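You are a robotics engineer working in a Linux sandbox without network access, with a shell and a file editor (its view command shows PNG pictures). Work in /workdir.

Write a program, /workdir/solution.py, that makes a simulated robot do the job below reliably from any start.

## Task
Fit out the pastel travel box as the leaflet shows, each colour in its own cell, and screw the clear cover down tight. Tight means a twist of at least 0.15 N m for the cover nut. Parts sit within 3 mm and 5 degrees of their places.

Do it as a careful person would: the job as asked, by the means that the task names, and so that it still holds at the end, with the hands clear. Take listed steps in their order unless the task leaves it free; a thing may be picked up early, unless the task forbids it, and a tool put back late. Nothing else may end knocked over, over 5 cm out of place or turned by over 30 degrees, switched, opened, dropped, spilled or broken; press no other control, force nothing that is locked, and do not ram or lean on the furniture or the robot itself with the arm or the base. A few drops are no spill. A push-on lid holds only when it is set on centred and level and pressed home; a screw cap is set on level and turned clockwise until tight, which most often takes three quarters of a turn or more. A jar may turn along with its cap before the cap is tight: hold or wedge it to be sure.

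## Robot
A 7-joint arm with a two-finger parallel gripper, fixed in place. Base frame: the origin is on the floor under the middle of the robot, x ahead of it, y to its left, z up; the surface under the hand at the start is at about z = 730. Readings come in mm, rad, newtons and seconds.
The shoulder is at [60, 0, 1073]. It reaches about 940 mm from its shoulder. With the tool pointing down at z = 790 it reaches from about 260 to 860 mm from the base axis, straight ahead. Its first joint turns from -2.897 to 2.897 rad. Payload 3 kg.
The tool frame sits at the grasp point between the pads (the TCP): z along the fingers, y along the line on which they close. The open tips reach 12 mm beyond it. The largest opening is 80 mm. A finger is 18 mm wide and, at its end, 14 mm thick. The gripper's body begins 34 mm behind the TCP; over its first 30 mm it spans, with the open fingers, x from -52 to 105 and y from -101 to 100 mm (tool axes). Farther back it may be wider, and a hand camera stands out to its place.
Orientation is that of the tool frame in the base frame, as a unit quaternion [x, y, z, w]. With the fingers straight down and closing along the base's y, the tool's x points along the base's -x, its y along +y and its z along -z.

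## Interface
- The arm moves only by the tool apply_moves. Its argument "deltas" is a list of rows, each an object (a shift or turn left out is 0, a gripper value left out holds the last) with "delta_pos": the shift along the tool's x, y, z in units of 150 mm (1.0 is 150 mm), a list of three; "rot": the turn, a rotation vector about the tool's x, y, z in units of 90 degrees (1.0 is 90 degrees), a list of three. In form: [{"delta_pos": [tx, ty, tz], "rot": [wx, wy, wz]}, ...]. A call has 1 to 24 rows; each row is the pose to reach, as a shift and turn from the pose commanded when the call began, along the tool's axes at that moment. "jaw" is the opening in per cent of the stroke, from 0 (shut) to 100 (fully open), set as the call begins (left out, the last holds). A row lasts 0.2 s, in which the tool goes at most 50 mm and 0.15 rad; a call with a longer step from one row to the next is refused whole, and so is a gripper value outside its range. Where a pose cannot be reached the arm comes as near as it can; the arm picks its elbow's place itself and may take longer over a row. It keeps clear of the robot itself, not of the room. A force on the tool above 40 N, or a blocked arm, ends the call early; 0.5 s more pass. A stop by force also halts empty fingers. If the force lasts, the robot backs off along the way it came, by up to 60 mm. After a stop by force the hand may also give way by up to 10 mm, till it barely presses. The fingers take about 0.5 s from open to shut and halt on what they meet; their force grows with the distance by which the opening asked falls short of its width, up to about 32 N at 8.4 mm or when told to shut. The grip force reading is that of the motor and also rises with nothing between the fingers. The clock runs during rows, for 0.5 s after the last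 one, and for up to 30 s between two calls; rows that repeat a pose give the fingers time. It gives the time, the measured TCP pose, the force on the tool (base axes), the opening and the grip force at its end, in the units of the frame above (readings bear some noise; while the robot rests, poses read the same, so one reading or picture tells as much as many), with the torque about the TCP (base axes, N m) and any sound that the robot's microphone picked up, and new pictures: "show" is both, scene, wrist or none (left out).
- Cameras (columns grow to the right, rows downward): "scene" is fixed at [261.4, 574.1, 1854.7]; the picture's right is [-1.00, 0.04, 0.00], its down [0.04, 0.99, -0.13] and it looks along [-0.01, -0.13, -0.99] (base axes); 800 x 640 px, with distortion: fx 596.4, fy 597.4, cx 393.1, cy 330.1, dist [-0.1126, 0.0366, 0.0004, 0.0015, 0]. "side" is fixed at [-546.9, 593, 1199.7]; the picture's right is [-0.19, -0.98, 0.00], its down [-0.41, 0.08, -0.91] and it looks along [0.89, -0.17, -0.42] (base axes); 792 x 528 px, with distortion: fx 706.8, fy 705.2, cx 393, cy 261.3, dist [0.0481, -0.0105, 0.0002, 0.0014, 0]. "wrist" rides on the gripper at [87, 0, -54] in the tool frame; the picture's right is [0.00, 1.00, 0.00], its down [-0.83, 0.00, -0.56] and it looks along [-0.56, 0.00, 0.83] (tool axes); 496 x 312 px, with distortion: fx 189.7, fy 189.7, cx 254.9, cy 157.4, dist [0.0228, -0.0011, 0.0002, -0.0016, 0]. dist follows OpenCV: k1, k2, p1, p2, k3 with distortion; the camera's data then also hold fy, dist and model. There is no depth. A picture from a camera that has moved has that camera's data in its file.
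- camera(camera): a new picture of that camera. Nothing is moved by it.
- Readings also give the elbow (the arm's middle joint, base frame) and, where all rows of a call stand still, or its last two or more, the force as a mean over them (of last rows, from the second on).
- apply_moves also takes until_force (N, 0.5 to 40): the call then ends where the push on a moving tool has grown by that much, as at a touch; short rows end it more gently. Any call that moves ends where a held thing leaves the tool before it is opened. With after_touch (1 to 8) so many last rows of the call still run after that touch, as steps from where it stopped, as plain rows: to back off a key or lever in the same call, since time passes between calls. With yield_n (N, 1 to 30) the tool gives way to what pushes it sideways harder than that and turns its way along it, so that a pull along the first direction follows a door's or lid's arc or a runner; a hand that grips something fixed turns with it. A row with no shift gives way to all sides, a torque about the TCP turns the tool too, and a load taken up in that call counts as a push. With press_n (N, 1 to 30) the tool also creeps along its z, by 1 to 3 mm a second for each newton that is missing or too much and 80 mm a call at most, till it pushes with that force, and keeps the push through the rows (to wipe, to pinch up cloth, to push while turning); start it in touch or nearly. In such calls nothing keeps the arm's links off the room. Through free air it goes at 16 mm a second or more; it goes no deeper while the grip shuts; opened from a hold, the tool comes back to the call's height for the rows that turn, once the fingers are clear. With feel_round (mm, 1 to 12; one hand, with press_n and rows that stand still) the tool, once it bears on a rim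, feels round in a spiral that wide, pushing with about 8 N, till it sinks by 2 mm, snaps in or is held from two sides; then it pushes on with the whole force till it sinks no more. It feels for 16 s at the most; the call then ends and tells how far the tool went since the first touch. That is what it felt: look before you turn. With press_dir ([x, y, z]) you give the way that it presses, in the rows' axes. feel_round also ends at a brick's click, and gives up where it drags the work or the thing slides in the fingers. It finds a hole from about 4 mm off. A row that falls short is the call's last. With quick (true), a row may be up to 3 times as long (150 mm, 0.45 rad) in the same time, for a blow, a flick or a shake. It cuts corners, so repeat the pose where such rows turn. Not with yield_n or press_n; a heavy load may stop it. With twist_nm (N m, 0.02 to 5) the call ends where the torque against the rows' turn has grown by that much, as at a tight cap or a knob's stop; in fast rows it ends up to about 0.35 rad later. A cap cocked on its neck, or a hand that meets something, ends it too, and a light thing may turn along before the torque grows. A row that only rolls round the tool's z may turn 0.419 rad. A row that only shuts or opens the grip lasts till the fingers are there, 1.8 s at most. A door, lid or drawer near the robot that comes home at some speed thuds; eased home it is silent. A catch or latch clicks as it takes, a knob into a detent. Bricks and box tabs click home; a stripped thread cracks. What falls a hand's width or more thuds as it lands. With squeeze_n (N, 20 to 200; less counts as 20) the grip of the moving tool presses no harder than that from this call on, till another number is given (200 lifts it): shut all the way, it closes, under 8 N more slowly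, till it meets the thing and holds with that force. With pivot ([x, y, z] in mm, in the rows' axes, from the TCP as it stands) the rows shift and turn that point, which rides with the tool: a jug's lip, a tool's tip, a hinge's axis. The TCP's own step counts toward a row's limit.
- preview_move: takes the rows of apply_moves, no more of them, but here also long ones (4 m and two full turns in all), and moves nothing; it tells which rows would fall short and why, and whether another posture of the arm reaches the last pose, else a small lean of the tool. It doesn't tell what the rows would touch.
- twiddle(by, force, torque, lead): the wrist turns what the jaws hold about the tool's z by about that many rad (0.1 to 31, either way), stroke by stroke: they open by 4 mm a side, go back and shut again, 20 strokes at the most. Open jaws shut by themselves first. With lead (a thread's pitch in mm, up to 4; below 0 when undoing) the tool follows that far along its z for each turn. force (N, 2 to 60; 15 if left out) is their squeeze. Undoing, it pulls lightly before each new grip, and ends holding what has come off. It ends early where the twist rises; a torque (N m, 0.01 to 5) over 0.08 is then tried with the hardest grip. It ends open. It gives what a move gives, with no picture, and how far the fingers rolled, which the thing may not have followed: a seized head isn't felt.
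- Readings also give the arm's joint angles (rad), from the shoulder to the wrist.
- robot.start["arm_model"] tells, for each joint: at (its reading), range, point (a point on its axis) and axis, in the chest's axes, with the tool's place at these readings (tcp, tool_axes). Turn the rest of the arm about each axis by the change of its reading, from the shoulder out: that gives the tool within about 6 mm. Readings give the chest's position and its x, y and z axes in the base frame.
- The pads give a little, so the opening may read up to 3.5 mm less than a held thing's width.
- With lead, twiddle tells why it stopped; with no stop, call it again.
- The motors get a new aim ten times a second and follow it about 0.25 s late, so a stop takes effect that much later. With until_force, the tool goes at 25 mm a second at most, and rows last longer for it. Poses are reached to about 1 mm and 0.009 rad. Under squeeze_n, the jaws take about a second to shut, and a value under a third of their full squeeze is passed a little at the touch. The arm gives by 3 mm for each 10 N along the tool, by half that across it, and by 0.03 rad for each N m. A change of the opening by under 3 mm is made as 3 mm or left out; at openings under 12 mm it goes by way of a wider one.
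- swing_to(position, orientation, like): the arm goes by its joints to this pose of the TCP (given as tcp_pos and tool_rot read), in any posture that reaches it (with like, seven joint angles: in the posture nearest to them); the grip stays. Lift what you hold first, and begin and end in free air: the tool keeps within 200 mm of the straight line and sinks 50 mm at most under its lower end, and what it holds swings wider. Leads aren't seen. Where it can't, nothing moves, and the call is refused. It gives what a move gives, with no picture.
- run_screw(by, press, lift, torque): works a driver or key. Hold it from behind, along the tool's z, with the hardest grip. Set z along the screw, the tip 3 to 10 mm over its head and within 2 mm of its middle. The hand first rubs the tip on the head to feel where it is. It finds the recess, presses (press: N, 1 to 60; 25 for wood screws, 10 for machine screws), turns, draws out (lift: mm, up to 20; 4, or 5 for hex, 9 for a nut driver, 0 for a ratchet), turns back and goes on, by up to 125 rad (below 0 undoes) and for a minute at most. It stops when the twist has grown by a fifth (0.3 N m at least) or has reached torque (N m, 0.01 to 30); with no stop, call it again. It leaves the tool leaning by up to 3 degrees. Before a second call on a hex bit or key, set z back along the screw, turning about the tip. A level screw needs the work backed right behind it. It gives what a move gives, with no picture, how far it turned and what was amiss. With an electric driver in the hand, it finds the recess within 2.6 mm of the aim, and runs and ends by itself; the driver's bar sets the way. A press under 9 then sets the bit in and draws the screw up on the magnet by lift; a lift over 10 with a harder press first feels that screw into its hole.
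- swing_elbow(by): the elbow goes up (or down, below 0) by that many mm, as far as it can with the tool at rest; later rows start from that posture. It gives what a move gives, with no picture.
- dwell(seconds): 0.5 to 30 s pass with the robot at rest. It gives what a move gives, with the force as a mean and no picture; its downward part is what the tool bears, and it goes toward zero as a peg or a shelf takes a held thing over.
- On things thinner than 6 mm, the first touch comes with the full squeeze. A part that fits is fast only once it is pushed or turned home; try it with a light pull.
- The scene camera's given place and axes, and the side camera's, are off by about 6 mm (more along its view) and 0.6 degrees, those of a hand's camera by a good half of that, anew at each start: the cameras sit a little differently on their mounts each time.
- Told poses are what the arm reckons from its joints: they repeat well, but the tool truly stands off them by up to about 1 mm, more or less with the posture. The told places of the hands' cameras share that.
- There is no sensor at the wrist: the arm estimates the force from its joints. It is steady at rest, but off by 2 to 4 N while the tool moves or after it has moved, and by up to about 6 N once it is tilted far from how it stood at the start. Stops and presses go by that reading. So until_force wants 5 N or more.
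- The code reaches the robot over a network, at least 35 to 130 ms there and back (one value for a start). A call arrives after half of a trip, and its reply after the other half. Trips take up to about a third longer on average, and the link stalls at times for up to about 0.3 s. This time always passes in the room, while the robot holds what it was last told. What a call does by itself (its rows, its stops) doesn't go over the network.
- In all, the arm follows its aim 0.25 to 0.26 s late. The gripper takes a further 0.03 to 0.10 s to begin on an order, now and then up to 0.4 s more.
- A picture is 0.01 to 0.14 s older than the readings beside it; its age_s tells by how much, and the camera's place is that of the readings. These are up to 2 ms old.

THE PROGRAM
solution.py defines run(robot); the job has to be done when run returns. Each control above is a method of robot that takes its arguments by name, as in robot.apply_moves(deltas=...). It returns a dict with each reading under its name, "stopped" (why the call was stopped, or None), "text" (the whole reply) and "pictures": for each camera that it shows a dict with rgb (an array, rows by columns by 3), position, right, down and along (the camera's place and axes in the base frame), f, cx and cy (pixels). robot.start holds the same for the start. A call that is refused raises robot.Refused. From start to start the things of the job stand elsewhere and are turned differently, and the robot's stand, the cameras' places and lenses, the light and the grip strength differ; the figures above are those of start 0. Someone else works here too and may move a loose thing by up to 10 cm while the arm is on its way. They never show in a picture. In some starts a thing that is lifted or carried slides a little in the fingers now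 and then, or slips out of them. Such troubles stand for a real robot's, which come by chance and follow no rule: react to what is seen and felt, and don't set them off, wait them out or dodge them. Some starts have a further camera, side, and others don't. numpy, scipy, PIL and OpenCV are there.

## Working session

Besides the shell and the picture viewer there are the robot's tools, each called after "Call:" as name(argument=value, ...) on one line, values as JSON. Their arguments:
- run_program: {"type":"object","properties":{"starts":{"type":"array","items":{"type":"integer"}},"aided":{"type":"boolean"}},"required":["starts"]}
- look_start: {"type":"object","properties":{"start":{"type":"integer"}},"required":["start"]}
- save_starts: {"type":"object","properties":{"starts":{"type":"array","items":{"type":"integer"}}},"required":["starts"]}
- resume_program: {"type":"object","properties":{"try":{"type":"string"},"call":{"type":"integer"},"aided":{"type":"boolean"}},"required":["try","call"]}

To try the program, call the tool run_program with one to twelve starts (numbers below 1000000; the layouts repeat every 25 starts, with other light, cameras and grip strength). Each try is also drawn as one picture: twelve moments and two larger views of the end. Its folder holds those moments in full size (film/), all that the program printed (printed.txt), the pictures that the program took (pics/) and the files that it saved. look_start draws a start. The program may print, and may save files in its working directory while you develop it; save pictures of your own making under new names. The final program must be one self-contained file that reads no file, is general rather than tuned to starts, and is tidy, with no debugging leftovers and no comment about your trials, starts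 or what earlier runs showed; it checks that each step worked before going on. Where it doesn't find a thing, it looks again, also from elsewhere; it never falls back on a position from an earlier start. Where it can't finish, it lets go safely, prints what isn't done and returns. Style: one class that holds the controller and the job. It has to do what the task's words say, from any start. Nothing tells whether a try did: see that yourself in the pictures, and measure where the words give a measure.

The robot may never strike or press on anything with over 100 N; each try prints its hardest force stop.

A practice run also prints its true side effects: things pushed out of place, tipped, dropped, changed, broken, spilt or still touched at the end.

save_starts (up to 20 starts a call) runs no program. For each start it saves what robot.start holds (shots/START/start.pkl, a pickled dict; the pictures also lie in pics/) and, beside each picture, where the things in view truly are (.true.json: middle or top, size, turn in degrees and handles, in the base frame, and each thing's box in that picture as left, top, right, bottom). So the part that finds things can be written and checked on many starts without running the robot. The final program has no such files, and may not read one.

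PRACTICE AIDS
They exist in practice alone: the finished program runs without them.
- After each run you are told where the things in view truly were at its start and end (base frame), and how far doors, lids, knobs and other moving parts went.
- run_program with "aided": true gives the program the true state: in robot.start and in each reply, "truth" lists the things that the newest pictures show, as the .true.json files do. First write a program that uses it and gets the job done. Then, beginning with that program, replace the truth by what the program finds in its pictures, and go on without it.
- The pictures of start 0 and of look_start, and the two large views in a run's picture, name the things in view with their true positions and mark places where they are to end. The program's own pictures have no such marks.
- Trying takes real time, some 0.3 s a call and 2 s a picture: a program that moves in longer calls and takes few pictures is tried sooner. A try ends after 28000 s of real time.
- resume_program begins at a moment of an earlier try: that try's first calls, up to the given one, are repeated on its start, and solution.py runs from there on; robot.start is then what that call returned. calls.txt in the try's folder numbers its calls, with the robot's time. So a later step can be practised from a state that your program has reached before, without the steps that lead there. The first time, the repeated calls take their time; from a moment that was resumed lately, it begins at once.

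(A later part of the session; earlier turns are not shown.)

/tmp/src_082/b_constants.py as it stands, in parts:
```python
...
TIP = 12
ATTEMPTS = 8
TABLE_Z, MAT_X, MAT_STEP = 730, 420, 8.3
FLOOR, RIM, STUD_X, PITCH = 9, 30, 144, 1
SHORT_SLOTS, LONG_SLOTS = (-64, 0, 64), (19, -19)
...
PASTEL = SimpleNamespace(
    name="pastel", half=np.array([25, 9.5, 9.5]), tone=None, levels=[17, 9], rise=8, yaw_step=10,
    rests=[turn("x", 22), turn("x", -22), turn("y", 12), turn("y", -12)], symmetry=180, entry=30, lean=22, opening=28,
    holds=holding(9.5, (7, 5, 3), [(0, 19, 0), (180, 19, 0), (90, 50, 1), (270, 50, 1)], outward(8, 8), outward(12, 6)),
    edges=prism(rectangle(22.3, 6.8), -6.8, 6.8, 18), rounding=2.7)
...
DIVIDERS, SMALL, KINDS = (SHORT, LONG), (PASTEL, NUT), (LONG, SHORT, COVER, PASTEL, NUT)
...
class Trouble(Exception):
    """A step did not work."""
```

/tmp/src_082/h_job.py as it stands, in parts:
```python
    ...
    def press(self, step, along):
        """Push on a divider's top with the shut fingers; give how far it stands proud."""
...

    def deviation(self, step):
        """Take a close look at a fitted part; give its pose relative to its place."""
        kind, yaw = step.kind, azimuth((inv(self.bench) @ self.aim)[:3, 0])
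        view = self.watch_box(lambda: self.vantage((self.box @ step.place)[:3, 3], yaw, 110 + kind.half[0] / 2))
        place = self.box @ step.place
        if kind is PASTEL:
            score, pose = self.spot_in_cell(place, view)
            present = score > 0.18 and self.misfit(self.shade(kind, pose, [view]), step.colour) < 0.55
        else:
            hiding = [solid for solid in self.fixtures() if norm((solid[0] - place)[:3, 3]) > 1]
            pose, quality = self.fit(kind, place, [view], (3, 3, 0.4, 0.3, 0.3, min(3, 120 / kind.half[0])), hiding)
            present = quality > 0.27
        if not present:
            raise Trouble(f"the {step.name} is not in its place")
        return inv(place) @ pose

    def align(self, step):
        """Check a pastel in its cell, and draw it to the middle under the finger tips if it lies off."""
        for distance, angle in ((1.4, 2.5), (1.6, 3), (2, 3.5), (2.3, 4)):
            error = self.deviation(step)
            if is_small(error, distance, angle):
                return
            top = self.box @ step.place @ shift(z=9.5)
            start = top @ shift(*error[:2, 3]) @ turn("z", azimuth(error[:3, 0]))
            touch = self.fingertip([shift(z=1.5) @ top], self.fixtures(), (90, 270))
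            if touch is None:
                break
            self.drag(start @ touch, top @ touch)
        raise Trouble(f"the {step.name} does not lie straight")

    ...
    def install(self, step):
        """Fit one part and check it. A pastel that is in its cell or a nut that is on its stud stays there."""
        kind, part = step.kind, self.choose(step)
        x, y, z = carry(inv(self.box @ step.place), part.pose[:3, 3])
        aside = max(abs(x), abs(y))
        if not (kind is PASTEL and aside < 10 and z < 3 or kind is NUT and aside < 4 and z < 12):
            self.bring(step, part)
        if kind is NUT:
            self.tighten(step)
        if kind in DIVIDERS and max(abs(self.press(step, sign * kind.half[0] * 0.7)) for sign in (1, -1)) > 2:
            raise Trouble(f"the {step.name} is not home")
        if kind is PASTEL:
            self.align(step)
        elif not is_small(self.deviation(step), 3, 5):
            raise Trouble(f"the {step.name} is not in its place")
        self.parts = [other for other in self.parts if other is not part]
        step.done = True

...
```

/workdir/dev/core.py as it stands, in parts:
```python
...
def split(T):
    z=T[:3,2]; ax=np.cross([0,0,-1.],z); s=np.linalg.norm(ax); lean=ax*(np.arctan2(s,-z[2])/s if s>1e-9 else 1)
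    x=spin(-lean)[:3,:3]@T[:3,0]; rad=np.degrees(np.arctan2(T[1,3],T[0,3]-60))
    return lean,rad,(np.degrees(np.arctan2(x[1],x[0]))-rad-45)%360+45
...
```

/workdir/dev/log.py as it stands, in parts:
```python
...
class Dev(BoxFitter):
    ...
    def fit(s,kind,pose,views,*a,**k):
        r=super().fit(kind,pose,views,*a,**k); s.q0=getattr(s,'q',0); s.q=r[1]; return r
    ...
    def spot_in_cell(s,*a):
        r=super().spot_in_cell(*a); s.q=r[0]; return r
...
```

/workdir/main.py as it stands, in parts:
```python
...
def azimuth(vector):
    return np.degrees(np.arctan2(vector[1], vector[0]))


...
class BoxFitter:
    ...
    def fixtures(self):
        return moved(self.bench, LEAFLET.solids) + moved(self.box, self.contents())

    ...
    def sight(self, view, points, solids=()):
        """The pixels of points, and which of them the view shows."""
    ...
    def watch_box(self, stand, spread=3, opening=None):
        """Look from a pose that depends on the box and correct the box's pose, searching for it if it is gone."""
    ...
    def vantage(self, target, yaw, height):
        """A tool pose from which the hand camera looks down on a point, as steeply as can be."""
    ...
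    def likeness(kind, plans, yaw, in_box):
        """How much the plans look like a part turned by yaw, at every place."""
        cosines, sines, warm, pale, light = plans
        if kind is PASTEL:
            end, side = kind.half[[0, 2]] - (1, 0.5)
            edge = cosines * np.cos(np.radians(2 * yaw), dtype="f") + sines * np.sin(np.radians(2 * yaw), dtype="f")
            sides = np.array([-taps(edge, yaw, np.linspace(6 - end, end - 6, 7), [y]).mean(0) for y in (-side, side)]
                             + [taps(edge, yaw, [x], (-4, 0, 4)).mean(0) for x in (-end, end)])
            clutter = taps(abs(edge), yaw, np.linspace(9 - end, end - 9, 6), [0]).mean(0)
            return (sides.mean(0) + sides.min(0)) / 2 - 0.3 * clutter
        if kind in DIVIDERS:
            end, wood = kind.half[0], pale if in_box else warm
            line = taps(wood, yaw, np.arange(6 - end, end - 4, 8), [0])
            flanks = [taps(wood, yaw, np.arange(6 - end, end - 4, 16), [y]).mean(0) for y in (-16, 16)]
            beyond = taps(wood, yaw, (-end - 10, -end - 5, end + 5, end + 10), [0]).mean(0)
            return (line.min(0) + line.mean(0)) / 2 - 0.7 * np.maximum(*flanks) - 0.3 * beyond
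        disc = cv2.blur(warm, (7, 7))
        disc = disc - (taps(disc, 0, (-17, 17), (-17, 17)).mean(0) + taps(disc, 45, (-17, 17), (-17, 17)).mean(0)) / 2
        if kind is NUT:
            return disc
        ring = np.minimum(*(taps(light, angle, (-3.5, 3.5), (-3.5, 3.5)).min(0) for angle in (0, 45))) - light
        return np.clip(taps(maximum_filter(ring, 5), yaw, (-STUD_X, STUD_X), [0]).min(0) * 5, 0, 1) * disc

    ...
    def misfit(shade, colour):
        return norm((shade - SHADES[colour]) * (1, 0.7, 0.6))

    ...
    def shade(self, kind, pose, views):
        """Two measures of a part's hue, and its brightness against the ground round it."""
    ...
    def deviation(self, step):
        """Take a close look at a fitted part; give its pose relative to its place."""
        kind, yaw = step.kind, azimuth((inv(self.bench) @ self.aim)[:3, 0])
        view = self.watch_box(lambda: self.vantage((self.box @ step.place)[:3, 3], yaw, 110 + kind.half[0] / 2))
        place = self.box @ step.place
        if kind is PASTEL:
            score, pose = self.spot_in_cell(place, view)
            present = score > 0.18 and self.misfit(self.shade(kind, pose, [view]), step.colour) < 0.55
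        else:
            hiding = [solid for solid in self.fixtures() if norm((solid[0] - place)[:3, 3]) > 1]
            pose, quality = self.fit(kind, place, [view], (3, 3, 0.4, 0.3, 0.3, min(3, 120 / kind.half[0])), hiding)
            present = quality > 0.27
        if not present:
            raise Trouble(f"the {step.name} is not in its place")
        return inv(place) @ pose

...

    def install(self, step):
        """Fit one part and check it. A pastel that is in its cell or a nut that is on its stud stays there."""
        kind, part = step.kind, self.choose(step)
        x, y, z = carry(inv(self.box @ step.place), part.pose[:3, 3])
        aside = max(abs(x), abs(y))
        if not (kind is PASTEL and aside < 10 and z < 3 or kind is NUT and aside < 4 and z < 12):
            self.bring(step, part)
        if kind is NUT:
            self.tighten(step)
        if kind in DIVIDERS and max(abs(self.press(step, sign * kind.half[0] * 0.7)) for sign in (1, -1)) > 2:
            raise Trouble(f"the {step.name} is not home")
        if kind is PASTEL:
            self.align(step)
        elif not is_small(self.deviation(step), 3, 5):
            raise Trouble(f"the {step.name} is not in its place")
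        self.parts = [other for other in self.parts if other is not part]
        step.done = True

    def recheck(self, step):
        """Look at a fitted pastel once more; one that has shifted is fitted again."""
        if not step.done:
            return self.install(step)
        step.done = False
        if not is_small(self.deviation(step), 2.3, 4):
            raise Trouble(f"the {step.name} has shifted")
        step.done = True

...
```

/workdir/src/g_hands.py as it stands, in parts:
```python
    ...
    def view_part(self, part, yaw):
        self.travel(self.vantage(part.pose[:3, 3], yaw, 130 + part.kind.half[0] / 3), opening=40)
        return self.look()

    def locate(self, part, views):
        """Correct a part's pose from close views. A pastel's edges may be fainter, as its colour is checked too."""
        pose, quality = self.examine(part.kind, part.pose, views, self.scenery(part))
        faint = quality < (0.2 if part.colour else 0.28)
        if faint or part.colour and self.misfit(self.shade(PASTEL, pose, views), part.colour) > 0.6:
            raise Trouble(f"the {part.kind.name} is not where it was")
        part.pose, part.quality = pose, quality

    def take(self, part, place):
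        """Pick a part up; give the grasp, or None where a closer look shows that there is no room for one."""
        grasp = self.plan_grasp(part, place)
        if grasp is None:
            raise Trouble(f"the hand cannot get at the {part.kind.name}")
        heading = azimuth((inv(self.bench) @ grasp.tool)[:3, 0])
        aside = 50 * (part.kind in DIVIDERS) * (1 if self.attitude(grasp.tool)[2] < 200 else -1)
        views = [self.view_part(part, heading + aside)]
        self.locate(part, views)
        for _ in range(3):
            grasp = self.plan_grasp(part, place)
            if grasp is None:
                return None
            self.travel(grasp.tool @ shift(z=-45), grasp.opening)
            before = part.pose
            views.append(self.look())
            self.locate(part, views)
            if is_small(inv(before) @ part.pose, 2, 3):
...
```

View /tmp/seq0.png

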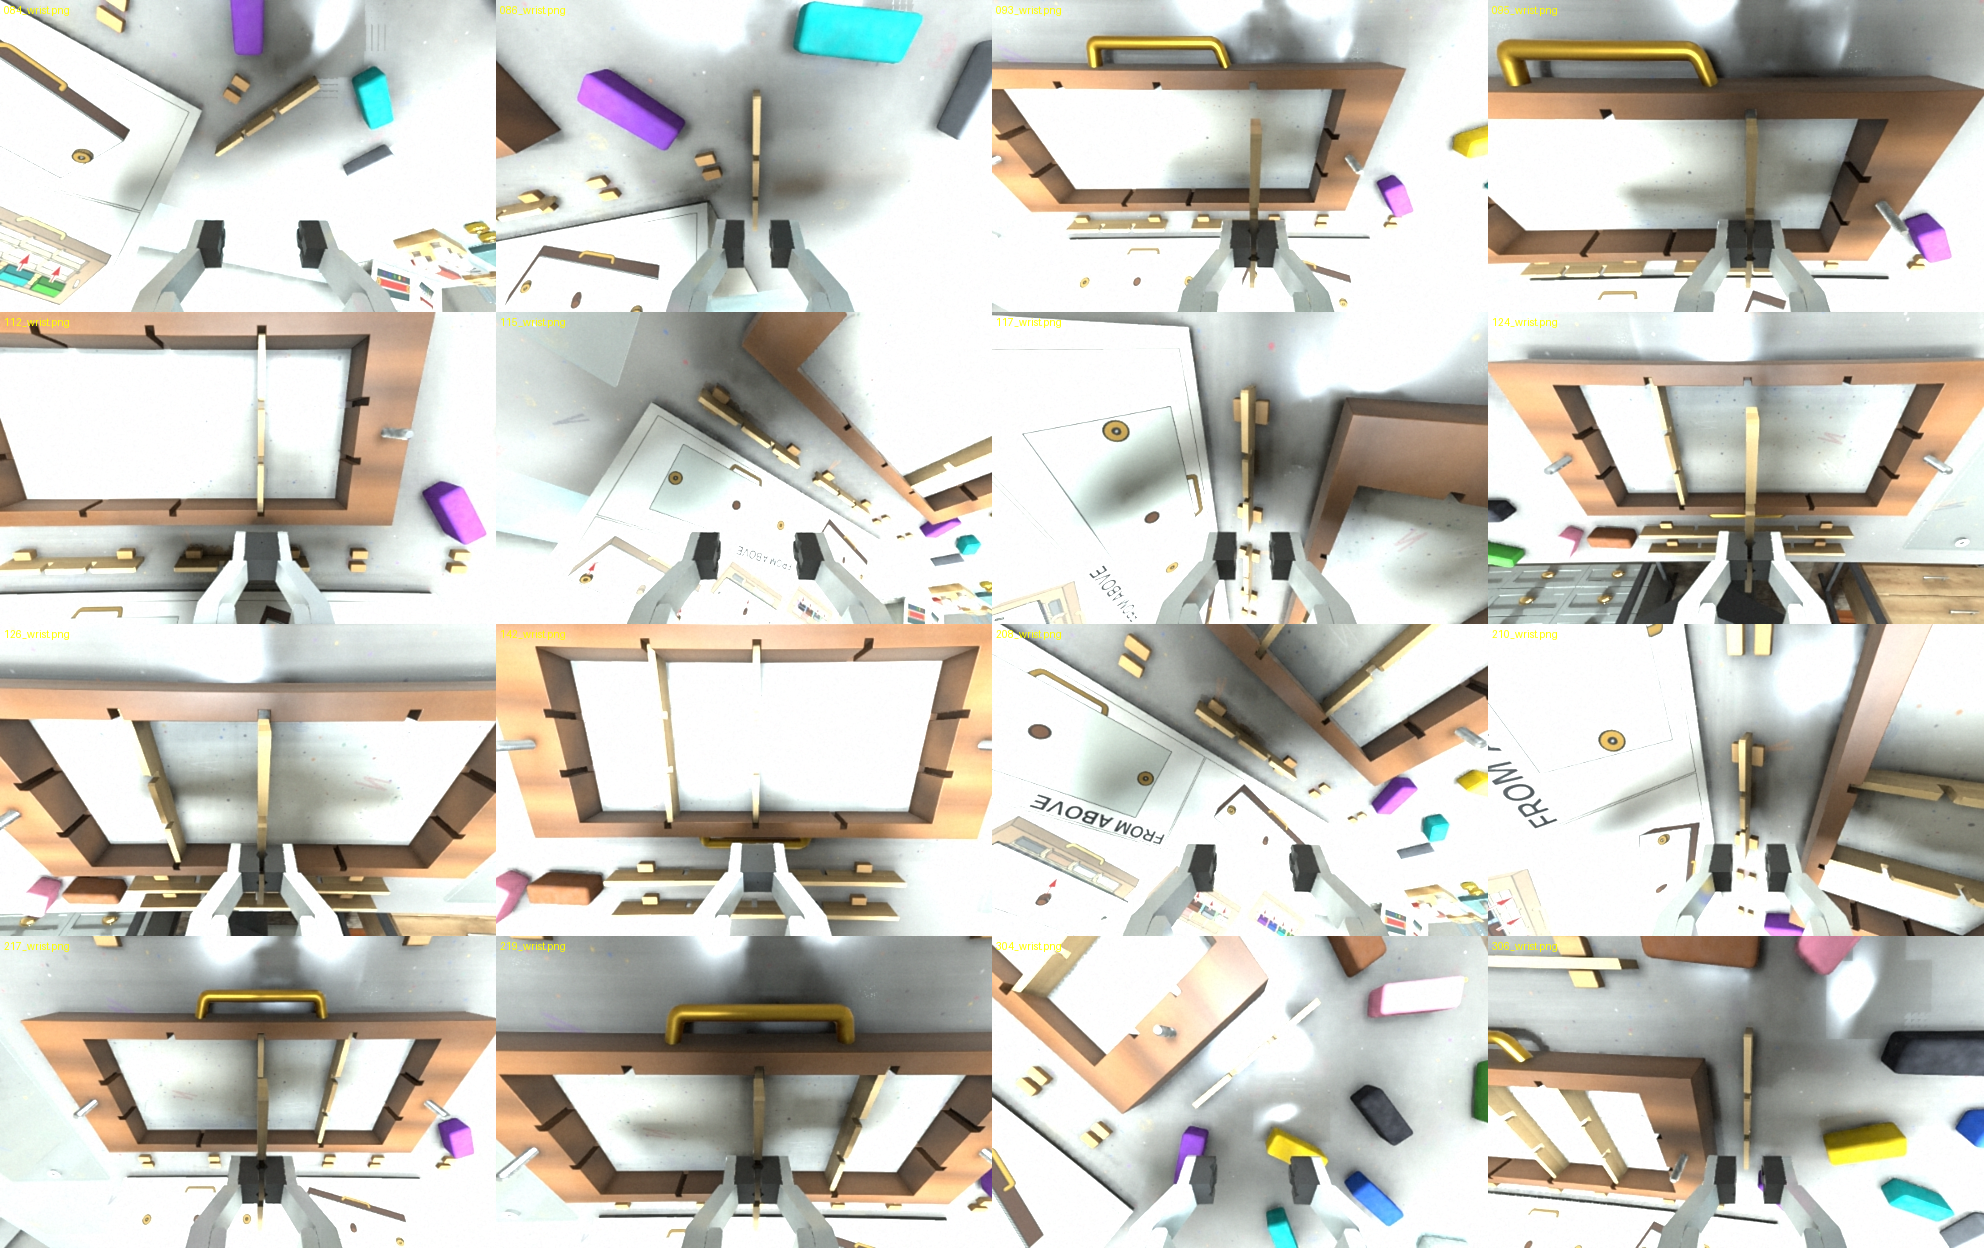

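View /workdir/runs/084_start113022/film.png

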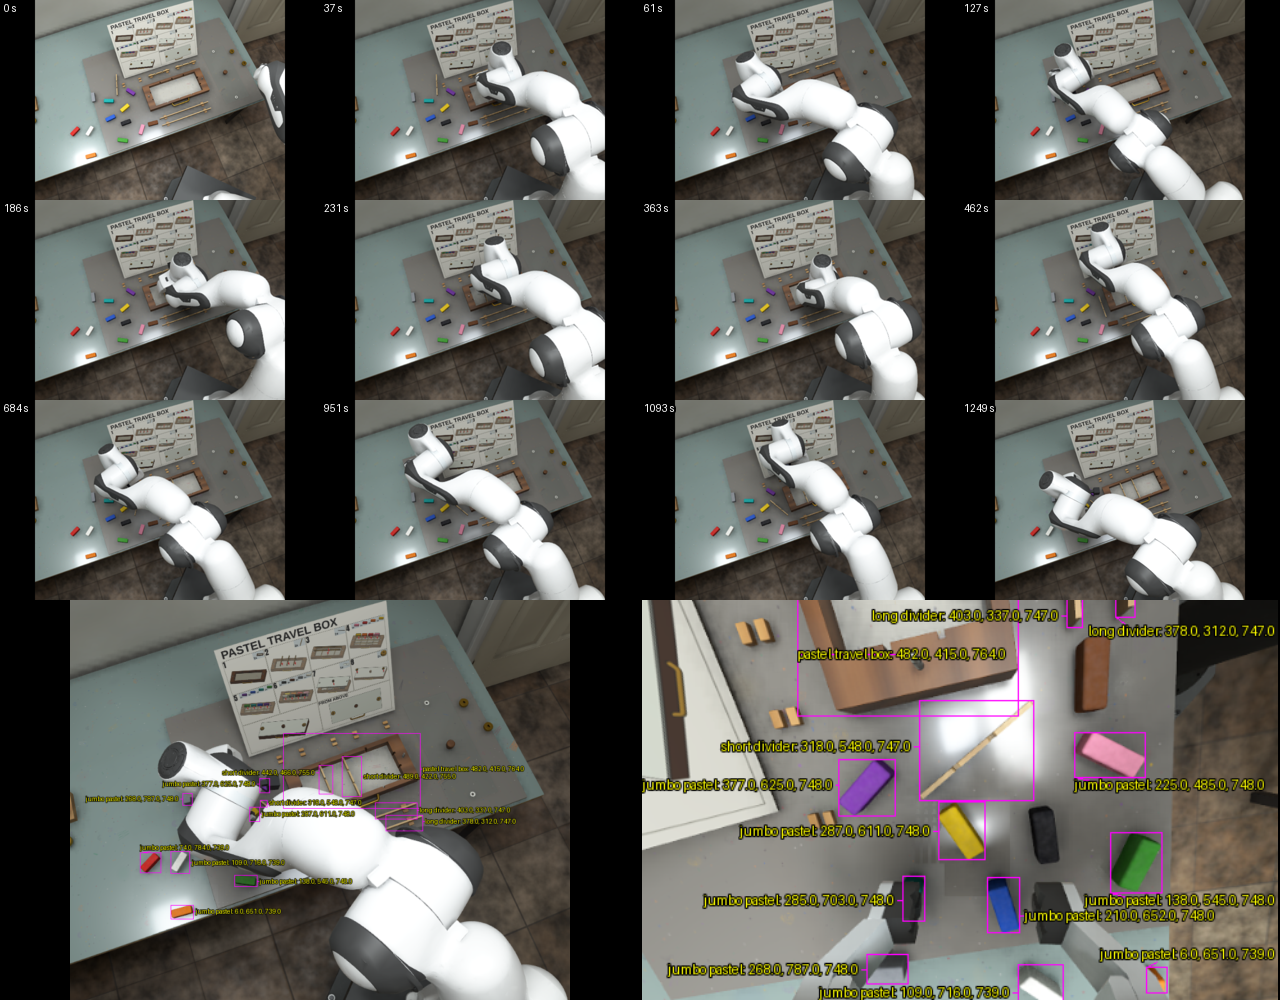

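```bash
cd /workdir && cat > /tmp/sat.py <<'E'
import glob,os,numpy as np
from PIL import Image
num=lambda p:int(os.path.basename(p).split('_')[0])
out={}
for d in sorted(glob.glob('runs/*_start*')):
    ps=sorted(glob.glob(d+'/pics/*_wrist.png'),key=num)
    if len(ps)<100: continue
    out[d.split('start')[1]]=(np.mean([(np.array(Image.open(p).convert('RGB')).min(2)>240).mean() for p in ps[3:30:3]]),d)
print(len(out)); [print(round(v,3),d) for v,d in sorted(out.values(),reverse=True)[:10]]
E
python /tmp/sat.py
python - <<'E'
p='src/g_hands.py'; s=open(p).read()
old='''    def take(self, part, place):
'''
new='''    def find_again(self, part, yaw):
        """Look closely at a part, from other sides where glare or shade hides it; give the view that shows it."""
        for turned in SIDES:
            view = self.view_part(part, yaw + turned)
            try:
                self.locate(part, [view])
                return view
            except Trouble:
                if turned == SIDES[-1]:
                    raise

    def take(self, part, place):
'''
assert s.count(old)==1; s=s.replace(old,new)
old='''        views = [self.view_part(part, heading + aside)]
        self.locate(part, views)
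'''
new='''        views = [self.find_again(part, heading + aside)]
'''
assert s.count(old)==1; s=s.replace(old,new); open(p,'w').write(s)

p='src/b_constants.py'; s=open(p).read()
old='ATTEMPTS = 8\n'; new='ATTEMPTS = 8\nSIDES = (0, 70, -70)  # headings from which a thing is looked at in turn\n'
assert s.count(old)==1; open(p,'w').write(s.replace(old,new))

p='src/h_job.py'; s=open(p).read()
a=s.index('    def deviation(self, step):'); b=s.index('    def align(self, step):')
s=s[:a]+'''    def deviation(self, step):
        """Take a close look at a fitted part, if need be from other sides too; give its pose relative to its place."""
        kind, yaw = step.kind, azimuth((inv(self.bench) @ self.aim)[:3, 0])
        height, spread = 110 + kind.half[0] / 2, (3, 3, 0.4, 0.3, 0.3, min(3, 120 / kind.half[0]))
        for turned in SIDES:
            view = self.watch_box(lambda: self.vantage((self.box @ step.place)[:3, 3], yaw + turned, height))
            place = self.box @ step.place
            if kind is PASTEL:
                score, pose = self.spot_in_cell(place, view)
                present = score > 0.18 and self.misfit(self.shade(kind, pose, [view]), step.colour) < 0.55
            else:
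                pose, quality = self.fit(kind, place, [view], spread, self.fixtures())
                present = quality > 0.27
            if present:
                return inv(place) @ pose
        raise Trouble(f"the {step.name} is not in its place")

'''+s[b:]
old='''        """Fit one part and check it. A pastel that is in its cell or a nut that is on its stud stays there."""
'''
new='''        """Fit one part and check it, a divider by touch and the others by sight.

        A pastel that is in its cell or a nut that is on its stud stays there.
        """
'''
assert s.count(old)==1; s=s.replace(old,new)
old='''        if kind in DIVIDERS and max(abs(self.press(step, sign * kind.half[0] * 0.7)) for sign in (1, -1)) > 2:
            raise Trouble(f"the {step.name} is not home")
        if kind is PASTEL:
'''
new='''        if kind in DIVIDERS:
            if max(abs(self.press(step, sign * kind.half[0] * 0.7)) for sign in (1, -1)) > 2:
                raise Trouble(f"the {step.name} is not home")
        elif kind is PASTEL:
'''
assert s.count(old)==1; s=s.replace(old,new); open(p,'w').write(s)
E
diff /tmp/src_082/h_job.py src/h_job.py | head -5; dev/mk.sh dev/log.py && python -c "import solution"
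```

```text
127
0.44 runs/084_start113022
0.053 runs/031_start20
0.05 runs/084_start668002
0.05 runs/081_start2719
0.047 runs/082_start1609
0.032 runs/055_start83
0.017 runs/072_start224
0.017 runs/050_start64
0.016 runs/072_start213
0.012 runs/084_start335024
54c54
<         """Take a close look at a fitted part; give its pose relative to its place."""
---
>         """Take a close look at a fitted part, if need be from other sides too; give its pose relative to its place."""
56,67c56,68
```

Call:
run_program(starts=[113022])

```text
start 113022: the program ran to its end; ended at 1143 s after 636 calls; force stops 0; side effects: none; picture: runs/085_start113022/film.png
truly, at the start (base frame, mm): pastel travel box middle [480.0, 414.0, 764.0], turned -45.0 degrees; short divider middle [382.0, 710.0, 747.0], turned -149.0 degrees; short divider middle [536.0, 539.0, 747.0], turned -45.0 degrees; short divider middle [644.0, 431.0, 747.0], turned -45.0 degrees; long divider middle [378.0, 312.0, 747.0], turned -45.0 degrees; long divider middle [403.0, 337.0, 747.0], turned -45.0 degrees; jumbo pastel middle [287.0, 611.0, 748.0], turned 158.0 degrees; jumbo pastel middle [6.0, 651.0, 739.0], turned 131.0 degrees; jumbo pastel middle [74.0, 784.0, 739.0], turned -15.0 degrees; jumbo pastel middle [225.0, 485.0, 748.0], turned -170.0 degrees; jumbo pastel middle [138.0, 545.0, 748.0], turned 108.0 degrees; jumbo pastel middle [285.0, 703.0, 748.0], turned 115.0 degrees; jumbo pastel middle [210.0, 652.0, 748.0], turned -38.0 degrees; jumbo pastel middle [376.0, 625.0, 748.0], turned 81.0 degrees; jumbo pastel middle [109.0, 716.0, 739.0], turned -3.0 degrees; jumbo pastel middle [268.0, 787.0, 748.0], turned 38.0 degrees
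truly, at the end (base frame, mm): pastel travel box middle [481.0, 416.0, 764.0], turned -45.0 degrees; short divider middle [443.0, 468.0, 755.0], turned -135.0 degrees; short divider middle [488.0, 423.0, 755.0], turned -135.0 degrees; short divider middle [533.0, 378.0, 755.0], turned 45.0 degrees; long divider middle [502.0, 437.0, 755.0], turned -45.0 degrees; long divider middle [475.0, 410.0, 755.0], turned -45.0 degrees; jumbo pastel middle [448.0, 518.0, 756.0], turned 135.0 degrees; jumbo pastel middle [6.0, 651.0, 739.0], turned 131.0 degrees; jumbo pastel middle [74.0, 784.0, 739.0], turned -15.0 degrees; jumbo pastel middle [225.0, 485.0, 748.0], turned -170.0 degrees; jumbo pastel middle [138.0, 545.0, 748.0], turned 108.0 degrees; jumbo pastel middle [285.0, 703.0, 748.0], turned 115.0 degrees; jumbo pastel middle [210.0, 652.0, 748.0], turned -38.0 degrees; jumbo pastel middle [377.0, 625.0, 748.0], turned 81.0 degrees; jumbo pastel middle [109.0, 716.0, 739.0], turned -3.0 degrees; jumbo pastel middle [268.0, 787.0, 748.0], turned 38.0 degrees
Stopped: the orange pastel is not to be seen. Not done: orange pastel, red pastel, pink pastel, green pastel, teal pastel, blue pastel, purple pastel, white pastel, grey pastel, brown pastel, black pastel, cover, nut, nut
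done 6 real 863
```

```bash
cd /workdir; grep -vE "STOP|wrench|  box |settle|goal" runs/085_start113022/dbg.txt | cut -c1-140 | head -230
```

```text
  68   84.7  survey 17 to pic 29
  68   84.7      long divider 0.41 [10.9 -155.6 8.2 | -0.0 p0.0 r-0.1]
  68   84.7      short divider 0.43 [-36.2 118.2 8.1 | -0.1 p-0.0 r0.1]
  68   84.7      short divider 0.42 [115.7 118.2 8.3 | -0.1 p0.0 r0.1]
  68   84.7      short divider 0.43 [-266.1 130.0 8.4 | 75.6 p-0.0 r0.0]
  68   84.7      cover 0.42 [294.7 0.4 3.1 | 90.1 p-0.2 r0.0]
  68   84.7      yellow 0.69 [-264.7 -6.7 9.3 | 21.4 p-0.0 r0.0]
  68   84.7      brown 0.7 [-157.2 -128.9 9.6 | -4.5 p0.0 r-0.0]
  68   84.7      black 0.71 [-281.0 -79.7 9.8 | 1.6 p-0.0 r-0.0]
  68   84.7      purple 0.68 [-210.0 66.1 9.5 | 126.1 p0.0 r-0.1]
  68   84.7      red 0.65 [-535.5 -34.5 1.3 | 28.0 p-0.0 r0.0]
  68   84.7      green 0.63 [-322.3 -158.8 10.2 | 153.4 p-0.1 r0.1]
  68   84.7      teal 0.61 [-330.2 57.1 9.5 | 158.8 p-0.0 r-0.0]
  68   84.7      blue 0.59 [-347.1 -32.7 9.8 | 7.8 p-0.0 r0.0]
  68   84.7      white 0.42 [-219.3 -139.8 9.5 | 54.1 p-0.1 r-0.0]
  68   84.7      grey 0.42 [-401.1 104.0 9.2 | 83.0 p0.0 r0.0]
  68   84.7      nut 0.69 [390.7 107.6 7.4 | 0.0 p0.0 r-0.0]
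  68   84.7      nut 0.66 [421.8 17.3 7.1 | -0.3 p1.9 r-2.2]
  68   84.7  == 0 short divider real 89
  70  119.2    locate [30]  [-266.4 130.3 8.0 | 75.6 p0.0 r0.0] 0.6
  72  121.9    locate [30, 31]  [-266.5 130.2 8.0 | 75.7 p0.0 r0.0] 0.63
  76  127.2    take [-266.4 130.3 21.0 | -104.4 p-0.0 r0.0 v] gap 3.0 cost 0.9 direct True t 0.2 w 2.9 [0.5 -0.0 13.0 | 180.0 p0.0 r0.0 v]
  78  130.0    grip 32 [0.6 -0.2 13.1 | -179.9 p-0.1 r0.0 v] 0.45 0.5 0.3
  80  131.5    grip 33 [0.5 -0.6 13.3 | 180.0 p-0.1 r0.0 v] 0.48 0.5 0.6
  88  142.5    proud -0.1
  92  148.0    proud 0.0
  92  148.0  == 1 short divider real 112
  94  162.2    locate [34]  [-36.3 118.7 8.1 | 0.2 p-0.0 r0.0] 0.5
  96  171.0    locate [34, 35]  [-36.1 118.6 8.1 | 0.1 p-0.0 r0.1] 0.49
 100  177.1    take [-26.2 111.6 21.9 | 0.2 p-0.0 r-18.0 v] gap 3.2 cost 3.1 direct True t 6.3 w 2.7 [-9.5 -0.0 14.5 | 0.0 p0.0 r-0.0 v]
 102  180.5    grip 36 [-9.9 -0.6 14.2 | -0.2 p-0.0 r-0.1 v] 0.45 0.48 1.0
 104  182.1    grip 37 [-9.9 -0.7 14.3 | -0.1 p-0.0 r-0.1 v] 0.57 0.58 0.1
 114  199.3    proud 0.0
 118  204.6    proud 0.1
 118  204.6  == 2 short divider real 159
 120  219.5    locate [38]  [115.6 118.7 8.1 | 0.1 p-0.0 r0.0] 0.53
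 122  227.3    locate [38, 39]  [115.9 118.6 8.1 | 0.1 p-0.0 r0.1] 0.49
 126  233.7    take [105.6 111.6 21.9 | 0.1 p-0.0 r-18.0 v] gap 3.2 cost 3.2 direct True t 5.5 w 2.9 [10.1 -0.0 14.7 | 0.0 p0.0 r-0.0 v]
 128  237.1    grip 40 [9.9 0.6 14.4 | 0.2 p0.0 r0.0 v] 0.54 0.57 0.9
 130  238.5    grip 41 [9.8 0.9 14.3 | 0.2 p0.1 r0.0 v] 0.57 0.61 0.4
 138  249.3    proud 0.2
 142  254.9    proud 0.0
 142  254.9  == 3 long divider real 200
 144  259.7    locate [42]  [10.8 -154.2 8.0 | 0.1 p-0.0 r0.0] 0.5
 146  262.3    locate [42, 43]  [12.0 -154.6 8.2 | -0.1 p-0.0 r0.0] 0.38
 150  268.1    take [56.8 -154.1 19.0 | 0.1 p-0.0 r-0.0 v] gap 7.0 cost 0.1 direct True t 0.0 w 3.1 [-45.3 0.0 10.6 | 0.0 p0.0 r-0.0 v]
 152  269.9    grip 44 [-45.7 0.1 10.6 | 0.0 p-0.0 r-0.0 v] 0.4 0.39 0.3
 154  271.3    grip 45 [-45.6 -0.0 10.6 | -0.0 p-0.0 r-0.0 v] 0.42 0.41 0.2
 162  282.8    proud -0.1
 166  288.4    proud -0.1
 166  288.4  == 4 long divider real 218
 166  288.4    TROUBLE the long divider is not to be seen
 166  288.4  == recover
 170  294.6  regain 46 [0.4 -0.1 0.0 | 0.0 p0.0 r0.0]
 220  364.9  survey 14 to pic 70
 220  364.9      long divider 0.47 [11.2 -119.1 8.4 | -0.1 p-0.1 r-0.2]
 220  364.9      cover 0.43 [294.3 0.2 2.5 | 90.0 p-0.0 r-0.0]
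 220  364.9      black 0.71 [-281.1 -79.8 9.5 | 1.2 p0.0 r-0.0]
 220  364.9      brown 0.68 [-157.2 -129.0 9.7 | -4.9 p0.0 r-0.1]
 220  364.9      yellow 0.63 [-264.3 -6.4 9.0 | 21.5 p-0.1 r0.0]
 220  364.9      red 0.64 [-536.0 -34.3 1.0 | 28.2 p0.0 r0.0]
 220  364.9      green 0.63 [-322.4 -158.9 9.9 | 153.4 p-0.1 r0.1]
 220  364.9      purple 0.6 [-210.3 66.3 9.9 | 126.2 p0.0 r-0.0]
 220  364.9      teal 0.61 [-330.3 57.4 9.6 | 159.0 p0.0 r-0.1]
 220  364.9      blue 0.6 [-347.2 -32.5 9.5 | 8.1 p-0.0 r0.0]
 220  364.9      white 0.49 [-219.7 -139.8 9.9 | 53.4 p-0.1 r-0.0]
 220  364.9      grey 0.4 [-401.0 104.2 9.7 | 83.2 p0.0 r0.0]
 220  364.9      nut 0.69 [390.5 107.4 7.3 | 0.0 p0.0 r-0.0]
 220  364.9      nut 0.67 [421.7 17.0 7.1 | -0.4 p1.8 r-1.8]
 220  364.9  == 4 long divider real 294
 222  396.6    locate [71]  [10.9 -118.3 8.1 | 0.1 p-0.0 r0.0] 0.5
 224  399.4    locate [71, 72]  [11.7 -118.7 8.2 | -0.0 p-0.0 r0.0] 0.44
 228  405.4    take [57.0 -118.3 19.0 | 0.1 p-0.0 r-0.0 v] gap 7.0 cost 0.1 direct True t 0.0 w 3.1 [-46.0 0.0 10.7 | 0.0 p0.0 r-0.0 v]
 230  406.8    grip 73 [-46.1 -0.0 10.7 | 0.0 p0.0 r0.0 v] 0.46 0.43 0.2
 232  408.2    grip 74 [-46.3 -0.2 10.7 | 0.0 p0.0 r-0.0 v] 0.39 0.4 0.3
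 240  419.7    proud 0.0
 244  425.4    proud 0.0
 244  425.4  == 5 yellow real 317
 246  428.3    locate [75] yellow [-264.6 -6.7 9.3 | 22.5 p0.0 r0.0] 0.71
 248  430.2    locate [75, 76] yellow [-264.8 -6.8 9.7 | 22.5 p-0.0 r0.0] 0.68
 252  435.6    take [-264.6 -6.7 23.8 | 22.5 p0.0 r-0.0 v] gap 11.8 cost 0.1 direct True t 0.0 w 18.1 [0.5 -0.0 14.8 | 0.0 p0.0 r-0.0 v]
 254  437.4    grip 77 [-0.0 -0.7 14.2 | -0.1 p0.1 r-0.1 v] 0.6 0.65 1.1
 256  438.8    grip 78 [0.1 -0.1 14.1 | -0.0 p0.1 r-0.0 v] 0.68 0.7 0.7
 262  444.6    inspect 79 [0.5 0.5 0.0 | -1.0 p0.0 r0.0] 0.81 yellow
 262  444.6  == 6 orange real 330
 262  444.6    TROUBLE the orange pastel is not to be seen
 262  444.6  == recover
 266  451.9  regain 80 [0.2 0.3 0.0 | 0.0 p0.0 r0.0]
 315  516.5  survey 12 to pic 104
 315  516.5      cover 0.43 [293.8 0.3 2.8 | 90.1 p-0.1 r-0.0]
 315  516.5      brown 0.69 [-158.2 -128.7 9.6 | -4.7 p-0.0 r-0.1]
 315  516.5      red 0.67 [-537.0 -34.4 0.9 | 28.3 p0.0 r0.0]
 315  516.5      black 0.68 [-282.0 -79.7 9.6 | 1.8 p0.0 r-0.0]
 315  516.5      purple 0.63 [-211.3 66.3 9.5 | 126.4 p0.0 r-0.0]
 315  516.5      teal 0.6 [-331.6 57.4 9.5 | 158.7 p-0.0 r-0.1]
 315  516.5      green 0.61 [-323.6 -158.9 9.7 | 153.4 p-0.0 r0.1]
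 315  516.5      blue 0.58 [-348.5 -32.6 9.5 | 7.3 p-0.0 r0.0]
 315  516.5      white 0.42 [-220.6 -139.7 9.5 | 54.0 p-0.1 r-0.0]
 315  516.5      grey 0.35 [-80.8 -28.0 15.8 | -0.2 p-0.2 r-0.8]
 315  516.5      nut 0.68 [389.4 107.3 7.6 | 0.0 p0.0 r-0.0]
 315  516.5      nut 0.66 [420.6 17.2 7.3 | 1.1 p2.8 r-1.5]
 315  516.5  == 6 orange real 403
 315  516.5    TROUBLE the orange pastel is not to be seen
 315  516.5  == recover
 319  552.8  regain 105 [-0.2 -0.3 0.0 | -0.0 p0.0 r0.0]
 369  617.6  survey 12 to pic 129
 369  617.6      cover 0.39 [291.5 0.2 3.7 | 90.0 p-0.2 r-3.3]
 369  617.6      black 0.69 [-284.8 -79.7 9.7 | 1.6 p0.0 r-0.0]
 369  617.6      brown 0.67 [-161.0 -128.6 10.0 | 175.1 p0.0 r0.0]
 369  617.6      red 0.64 [-539.7 -34.3 1.4 | 28.0 p0.0 r0.0]
 369  617.6      green 0.63 [-326.2 -158.8 9.8 | 153.4 p-0.1 r0.1]
 369  617.6      blue 0.61 [-351.1 -32.5 9.7 | 7.6 p-0.0 r0.0]
 369  617.6      teal 0.61 [-334.0 57.5 9.6 | 158.9 p0.0 r-0.1]
 369  617.6      purple 0.59 [-214.0 66.4 9.4 | 126.3 p0.0 r-0.0]
 369  617.6      white 0.39 [-223.3 -139.7 9.8 | 54.1 p-0.1 r-0.0]
 369  617.6      grey 0.41 [-404.6 104.4 10.2 | 81.8 p3.3 r3.1]
 369  617.6      nut 0.71 [386.8 107.5 7.0 | 0.0 p0.0 r-0.0]
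 369  617.6      nut 0.69 [417.9 17.3 7.1 | 0.0 p0.0 r-0.0]
 369  617.6  == 6 orange real 484
 369  617.6    TROUBLE the orange pastel is not to be seen
 369  617.6  == recover
 373  653.9  regain 130 [0.0 -0.2 0.0 | 0.0 p0.0 r0.0]
 421  716.8  survey 12 to pic 154
 421  716.8      cover 0.41 [290.2 0.4 2.8 | 90.0 p-0.2 r-0.0]
 421  716.8      brown 0.71 [-161.5 -128.9 9.7 | 175.0 p0.0 r0.1]
 421  716.8      black 0.7 [-285.4 -79.9 9.7 | 1.8 p0.0 r-0.0]
 421  716.8      green 0.64 [-326.5 -159.1 9.7 | 153.3 p-0.1 r0.1]
 421  716.8      red 0.62 [-540.1 -34.9 1.3 | 28.1 p0.1 r0.0]
 421  716.8      purple 0.6 [-214.4 66.1 9.9 | 126.3 p0.1 r0.0]
 421  716.8      blue 0.59 [-351.4 -32.9 9.5 | 7.9 p-0.0 r0.0]
 421  716.8      teal 0.57 [-334.2 57.2 9.6 | 159.3 p-0.0 r-0.0]
 421  716.8      white 0.4 [-223.7 -139.9 9.6 | 53.7 p-0.1 r-0.0]
 421  716.8      grey 0.38 [-404.9 103.9 10.2 | 79.2 p6.4 r3.4]
 421  716.8      nut 0.72 [386.5 107.5 7.3 | 0.0 p0.0 r-0.0]
 421  716.8      nut 0.71 [417.4 17.3 7.4 | 0.0 p0.0 r-0.0]
 421  716.8  == 6 orange real 561
 421  716.8    TROUBLE the orange pastel is not to be seen
 421  716.8  == recover
 425  751.1  regain 155 [-0.0 0.1 0.0 | -0.1 p0.0 r0.0]
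 473  814.6  survey 11 to pic 179
 473  814.6      cover 0.46 [290.9 0.3 2.6 | 90.1 p-0.0 r-0.1]
 473  814.6      green 0.64 [-326.3 -159.1 9.7 | 153.6 p-0.1 r0.1]
 473  814.6      brown 0.66 [-161.1 -129.1 9.8 | -4.8 p0.0 r-0.1]
 473  814.6      purple 0.61 [-214.1 66.3 9.3 | 126.6 p0.0 r-0.0]
 473  814.6      teal 0.62 [-334.2 57.2 9.6 | 158.9 p0.0 r-0.0]
 473  814.6      black 0.65 [-285.2 -79.9 10.0 | 1.9 p0.0 r-0.0]
 473  814.6      blue 0.57 [-350.9 -32.9 9.6 | 8.0 p-0.0 r0.0]
 473  814.6      white 0.39 [-223.1 -139.9 9.8 | 54.0 p-0.1 r0.0]
 473  814.6      grey 0.34 [-404.9 104.1 9.7 | 82.3 p1.9 r2.4]
 473  814.6      nut 0.71 [386.8 107.5 7.2 | 0.0 p0.0 r-0.0]
 473  814.6      nut 0.71 [417.7 17.4 7.1 | 0.0 p0.0 r-0.0]
 473  814.6  == 6 orange real 639
 473  814.6    TROUBLE the orange pastel is not to be seen
 473  814.6  == recover
 477  851.2  regain 180 [0.2 -0.0 0.0 | 0.1 p0.0 r0.0]
 527  916.1  survey 11 to pic 204
 527  916.1      cover 0.47 [286.3 0.2 2.2 | 90.0 p0.0 r-0.1]
 527  916.1      brown 0.68 [-165.8 -128.9 10.0 | -4.5 p-0.0 r-0.1]
 527  916.1      black 0.66 [-289.7 -80.0 9.7 | 1.9 p0.1 r-0.0]
 527  916.1      purple 0.6 [-218.7 66.1 9.8 | 126.3 p0.1 r-0.0]
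 527  916.1      blue 0.59 [-355.6 -32.9 9.5 | 8.0 p-0.0 r0.0]
 527  916.1      green 0.59 [-330.5 -159.2 9.7 | 153.5 p-0.1 r0.0]
 527  916.1      teal 0.56 [-338.4 57.1 9.7 | 158.4 p0.0 r-0.1]
 527  916.1      white 0.4 [-227.8 -140.0 9.9 | 53.8 p-0.1 r-0.0]
 527  916.1      grey 0.36 [-409.1 103.7 10.9 | 80.9 p2.5 r3.4]
 527  916.1      nut 0.71 [413.2 17.4 7.1 | 0.0 p0.0 r-0.0]
 527  916.1      nut 0.7 [382.2 107.5 7.4 | 0.0 p0.0 r-0.0]
 527  916.1  == 6 orange real 710
 527  916.1    TROUBLE the orange pastel is not to be seen
 527  916.1  == recover
 532  948.6  regain 205 [0.0 0.2 0.0 | -0.0 p0.0 r0.0]
 581 1014.1  survey 12 to pic 229
 581 1014.1      cover 0.43 [283.2 -0.0 3.6 | 89.9 p-0.1 r-3.4]
 581 1014.1      black 0.7 [-292.6 -79.8 9.5 | 1.2 p0.0 r-0.0]
 581 1014.1      brown 0.67 [-169.2 -128.9 9.9 | -4.5 p-0.0 r-0.0]
 581 1014.1      red 0.64 [-547.7 -34.3 1.2 | 28.1 p-0.0 r0.0]
 581 1014.1      green 0.63 [-334.2 -158.9 9.9 | 153.4 p-0.0 r0.1]
 581 1014.1      purple 0.6 [-222.1 66.2 9.7 | 126.2 p0.0 r0.0]
 581 1014.1      blue 0.57 [-358.7 -32.5 9.6 | 7.8 p-0.0 r0.0]
 581 1014.1      teal 0.57 [-342.2 57.2 9.6 | 158.8 p-0.0 r-0.0]
 581 1014.1      white 0.4 [-231.0 -139.8 9.7 | 53.7 p-0.1 r-0.0]
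 581 1014.1      grey 0.34 [-476.4 -57.0 3.4 | 41.2 p-5.3 r15.1]
 581 1014.1      nut 0.72 [409.8 17.2 7.3 | 0.0 p0.0 r-0.0]
 581 1014.1      nut 0.72 [378.7 107.5 7.3 | 0.0 p0.0 r-0.0]
 581 1014.1  == 6 orange real 781
 581 1014.1    TROUBLE the orange pastel is not to be seen
 581 1014.1  == recover
 585 1046.5  regain 230 [-0.0 -0.1 0.0 | 0.1 p0.0 r0.0]
 634 1112.0  survey 11 to pic 254
 634 1112.0      cover 0.41 [282.4 0.4 2.7 | 90.0 p-0.1 r-0.1]
 634 1112.0      black 0.67 [-293.5 -79.9 9.9 | 1.4 p0.0 r-0.0]
 634 1112.0      blue 0.65 [-359.1 -32.7 9.5 | 7.8 p-0.0 r0.0]
 634 1112.0      brown 0.67 [-169.0 -129.1 9.7 | 174.7 p-0.0 r0.1]
 634 1112.0      purple 0.64 [-222.0 66.5 9.4 | 126.3 p0.0 r0.0]
 634 1112.0      green 0.63 [-334.3 -159.1 9.8 | 153.4 p-0.0 r0.1]
 634 1112.0      teal 0.56 [-342.3 57.6 9.5 | 159.2 p0.0 r-0.0]
 634 1112.0      white 0.43 [-231.2 -140.2 9.9 | 54.0 p-0.0 r-0.1]
 634 1112.0      grey 0.35 [-413.4 104.3 9.1 | 81.7 p0.1 r2.2]
 634 1112.0      nut 0.72 [409.9 17.4 7.2 | 0.0 p0.0 r-0.0]
 634 1112.0      nut 0.72 [378.9 107.5 7.5 | 0.0 p0.0 r-0.0]
 634 1112.0  == 6 orange real 855
 634 1112.0    TROUBLE the orange pastel is not to be seen
 634 1112.0  == recover
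```

```bash
cd /workdir && python - <<'E'
old=open('/tmp/src_082/h_job.py').read(); p='src/h_job.py'; s=open(p).read()
a=s.index('    def install(self, step):'); b=s.index('    def recheck(self, step):')
s=s[:a]+old[old.index('    def install(self, step):'):old.index('    def recheck(self, step):')]+s[b:]
o='''                pose, quality = self.fit(kind, place, [view], spread, self.fixtures())
'''
n='''                hiding = [solid for solid in self.fixtures() if norm((solid[0] - place)[:3, 3]) > 1]
                pose, quality = self.fit(kind, place, [view], spread, hiding)
'''
assert s.count(o)==1; open(p,'w').write(s.replace(o,n))
E
dev/mk.sh && cmp main.py solution.py && python -c "import solution" && diff /tmp/final_084.py solution.py; awk 'length>122' solution.py | wc -l; cp solution.py /tmp/final_086.py
```

```text
196a197
> SIDES = (0, 70, -70)  # headings from which a thing is looked at in turn
1026a1028,1038
>     def find_again(self, part, yaw):
>         """Look closely at a part, from other sides where glare or shade hides it; give the view that shows it."""
>         for turned in SIDES:
>             view = self.view_part(part, yaw + turned)
>             try:
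>                 self.locate(part, [view])
>                 return view
>             except Trouble:
>                 if turned == SIDES[-1]:
>                     raise
> 
1034,1035c1046
<         views = [self.view_part(part, heading + aside)]
<         self.locate(part, views)
---
>         views = [self.find_again(part, heading + aside)]
1363c1374
<         """Take a close look at a fitted part; give its pose relative to its place."""
---
>         """Take a close look at a fitted part, if need be from other sides too; give its pose relative to its place."""
1365,1376c1376,1389
<         view = self.watch_box(lambda: self.vantage((self.box @ step.place)[:3, 3], yaw, 110 + kind.half[0] / 2))
<         place = self.box @ step.place
<         if kind is PASTEL:
<             score, pose = self.spot_in_cell(place, view)
<             present = score > 0.18 and self.misfit(self.shade(kind, pose, [view]), step.colour) < 0.55
<         else:
<             hiding = [solid for solid in self.fixtures() if norm((solid[0] - place)[:3, 3]) > 1]
<             pose, quality = self.fit(kind, place, [view], (3, 3, 0.4, 0.3, 0.3, min(3, 120 / kind.half[0])), hiding)
<             present = quality > 0.27
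<         if not present:
<             raise Trouble(f"the {step.name} is not in its place")
<         return inv(place) @ pose
---
>         height, spread = 110 + kind.half[0] / 2, (3, 3, 0.4, 0.3, 0.3, min(3, 120 / kind.half[0]))
>         for turned in SIDES:
>             view = self.watch_box(lambda: self.vantage((self.box @ step.place)[:3, 3], yaw + turned, height))
>             place = self.box @ step.place
>             if kind is PASTEL:
>                 score, pose = self.spot_in_cell(place, view)
>                 present = score > 0.18 and self.misfit(self.shade(kind, pose, [view]), step.colour) < 0.55
>             else:
>                 hiding = [solid for solid in self.fixtures() if norm((solid[0] - place)[:3, 3]) > 1]
>                 pose, quality = self.fit(kind, place, [view], spread, hiding)
>                 present = quality > 0.27
>             if present:
>                 return inv(place) @ pose
>         raise Trouble(f"the {step.name} is not in its place")
0
```

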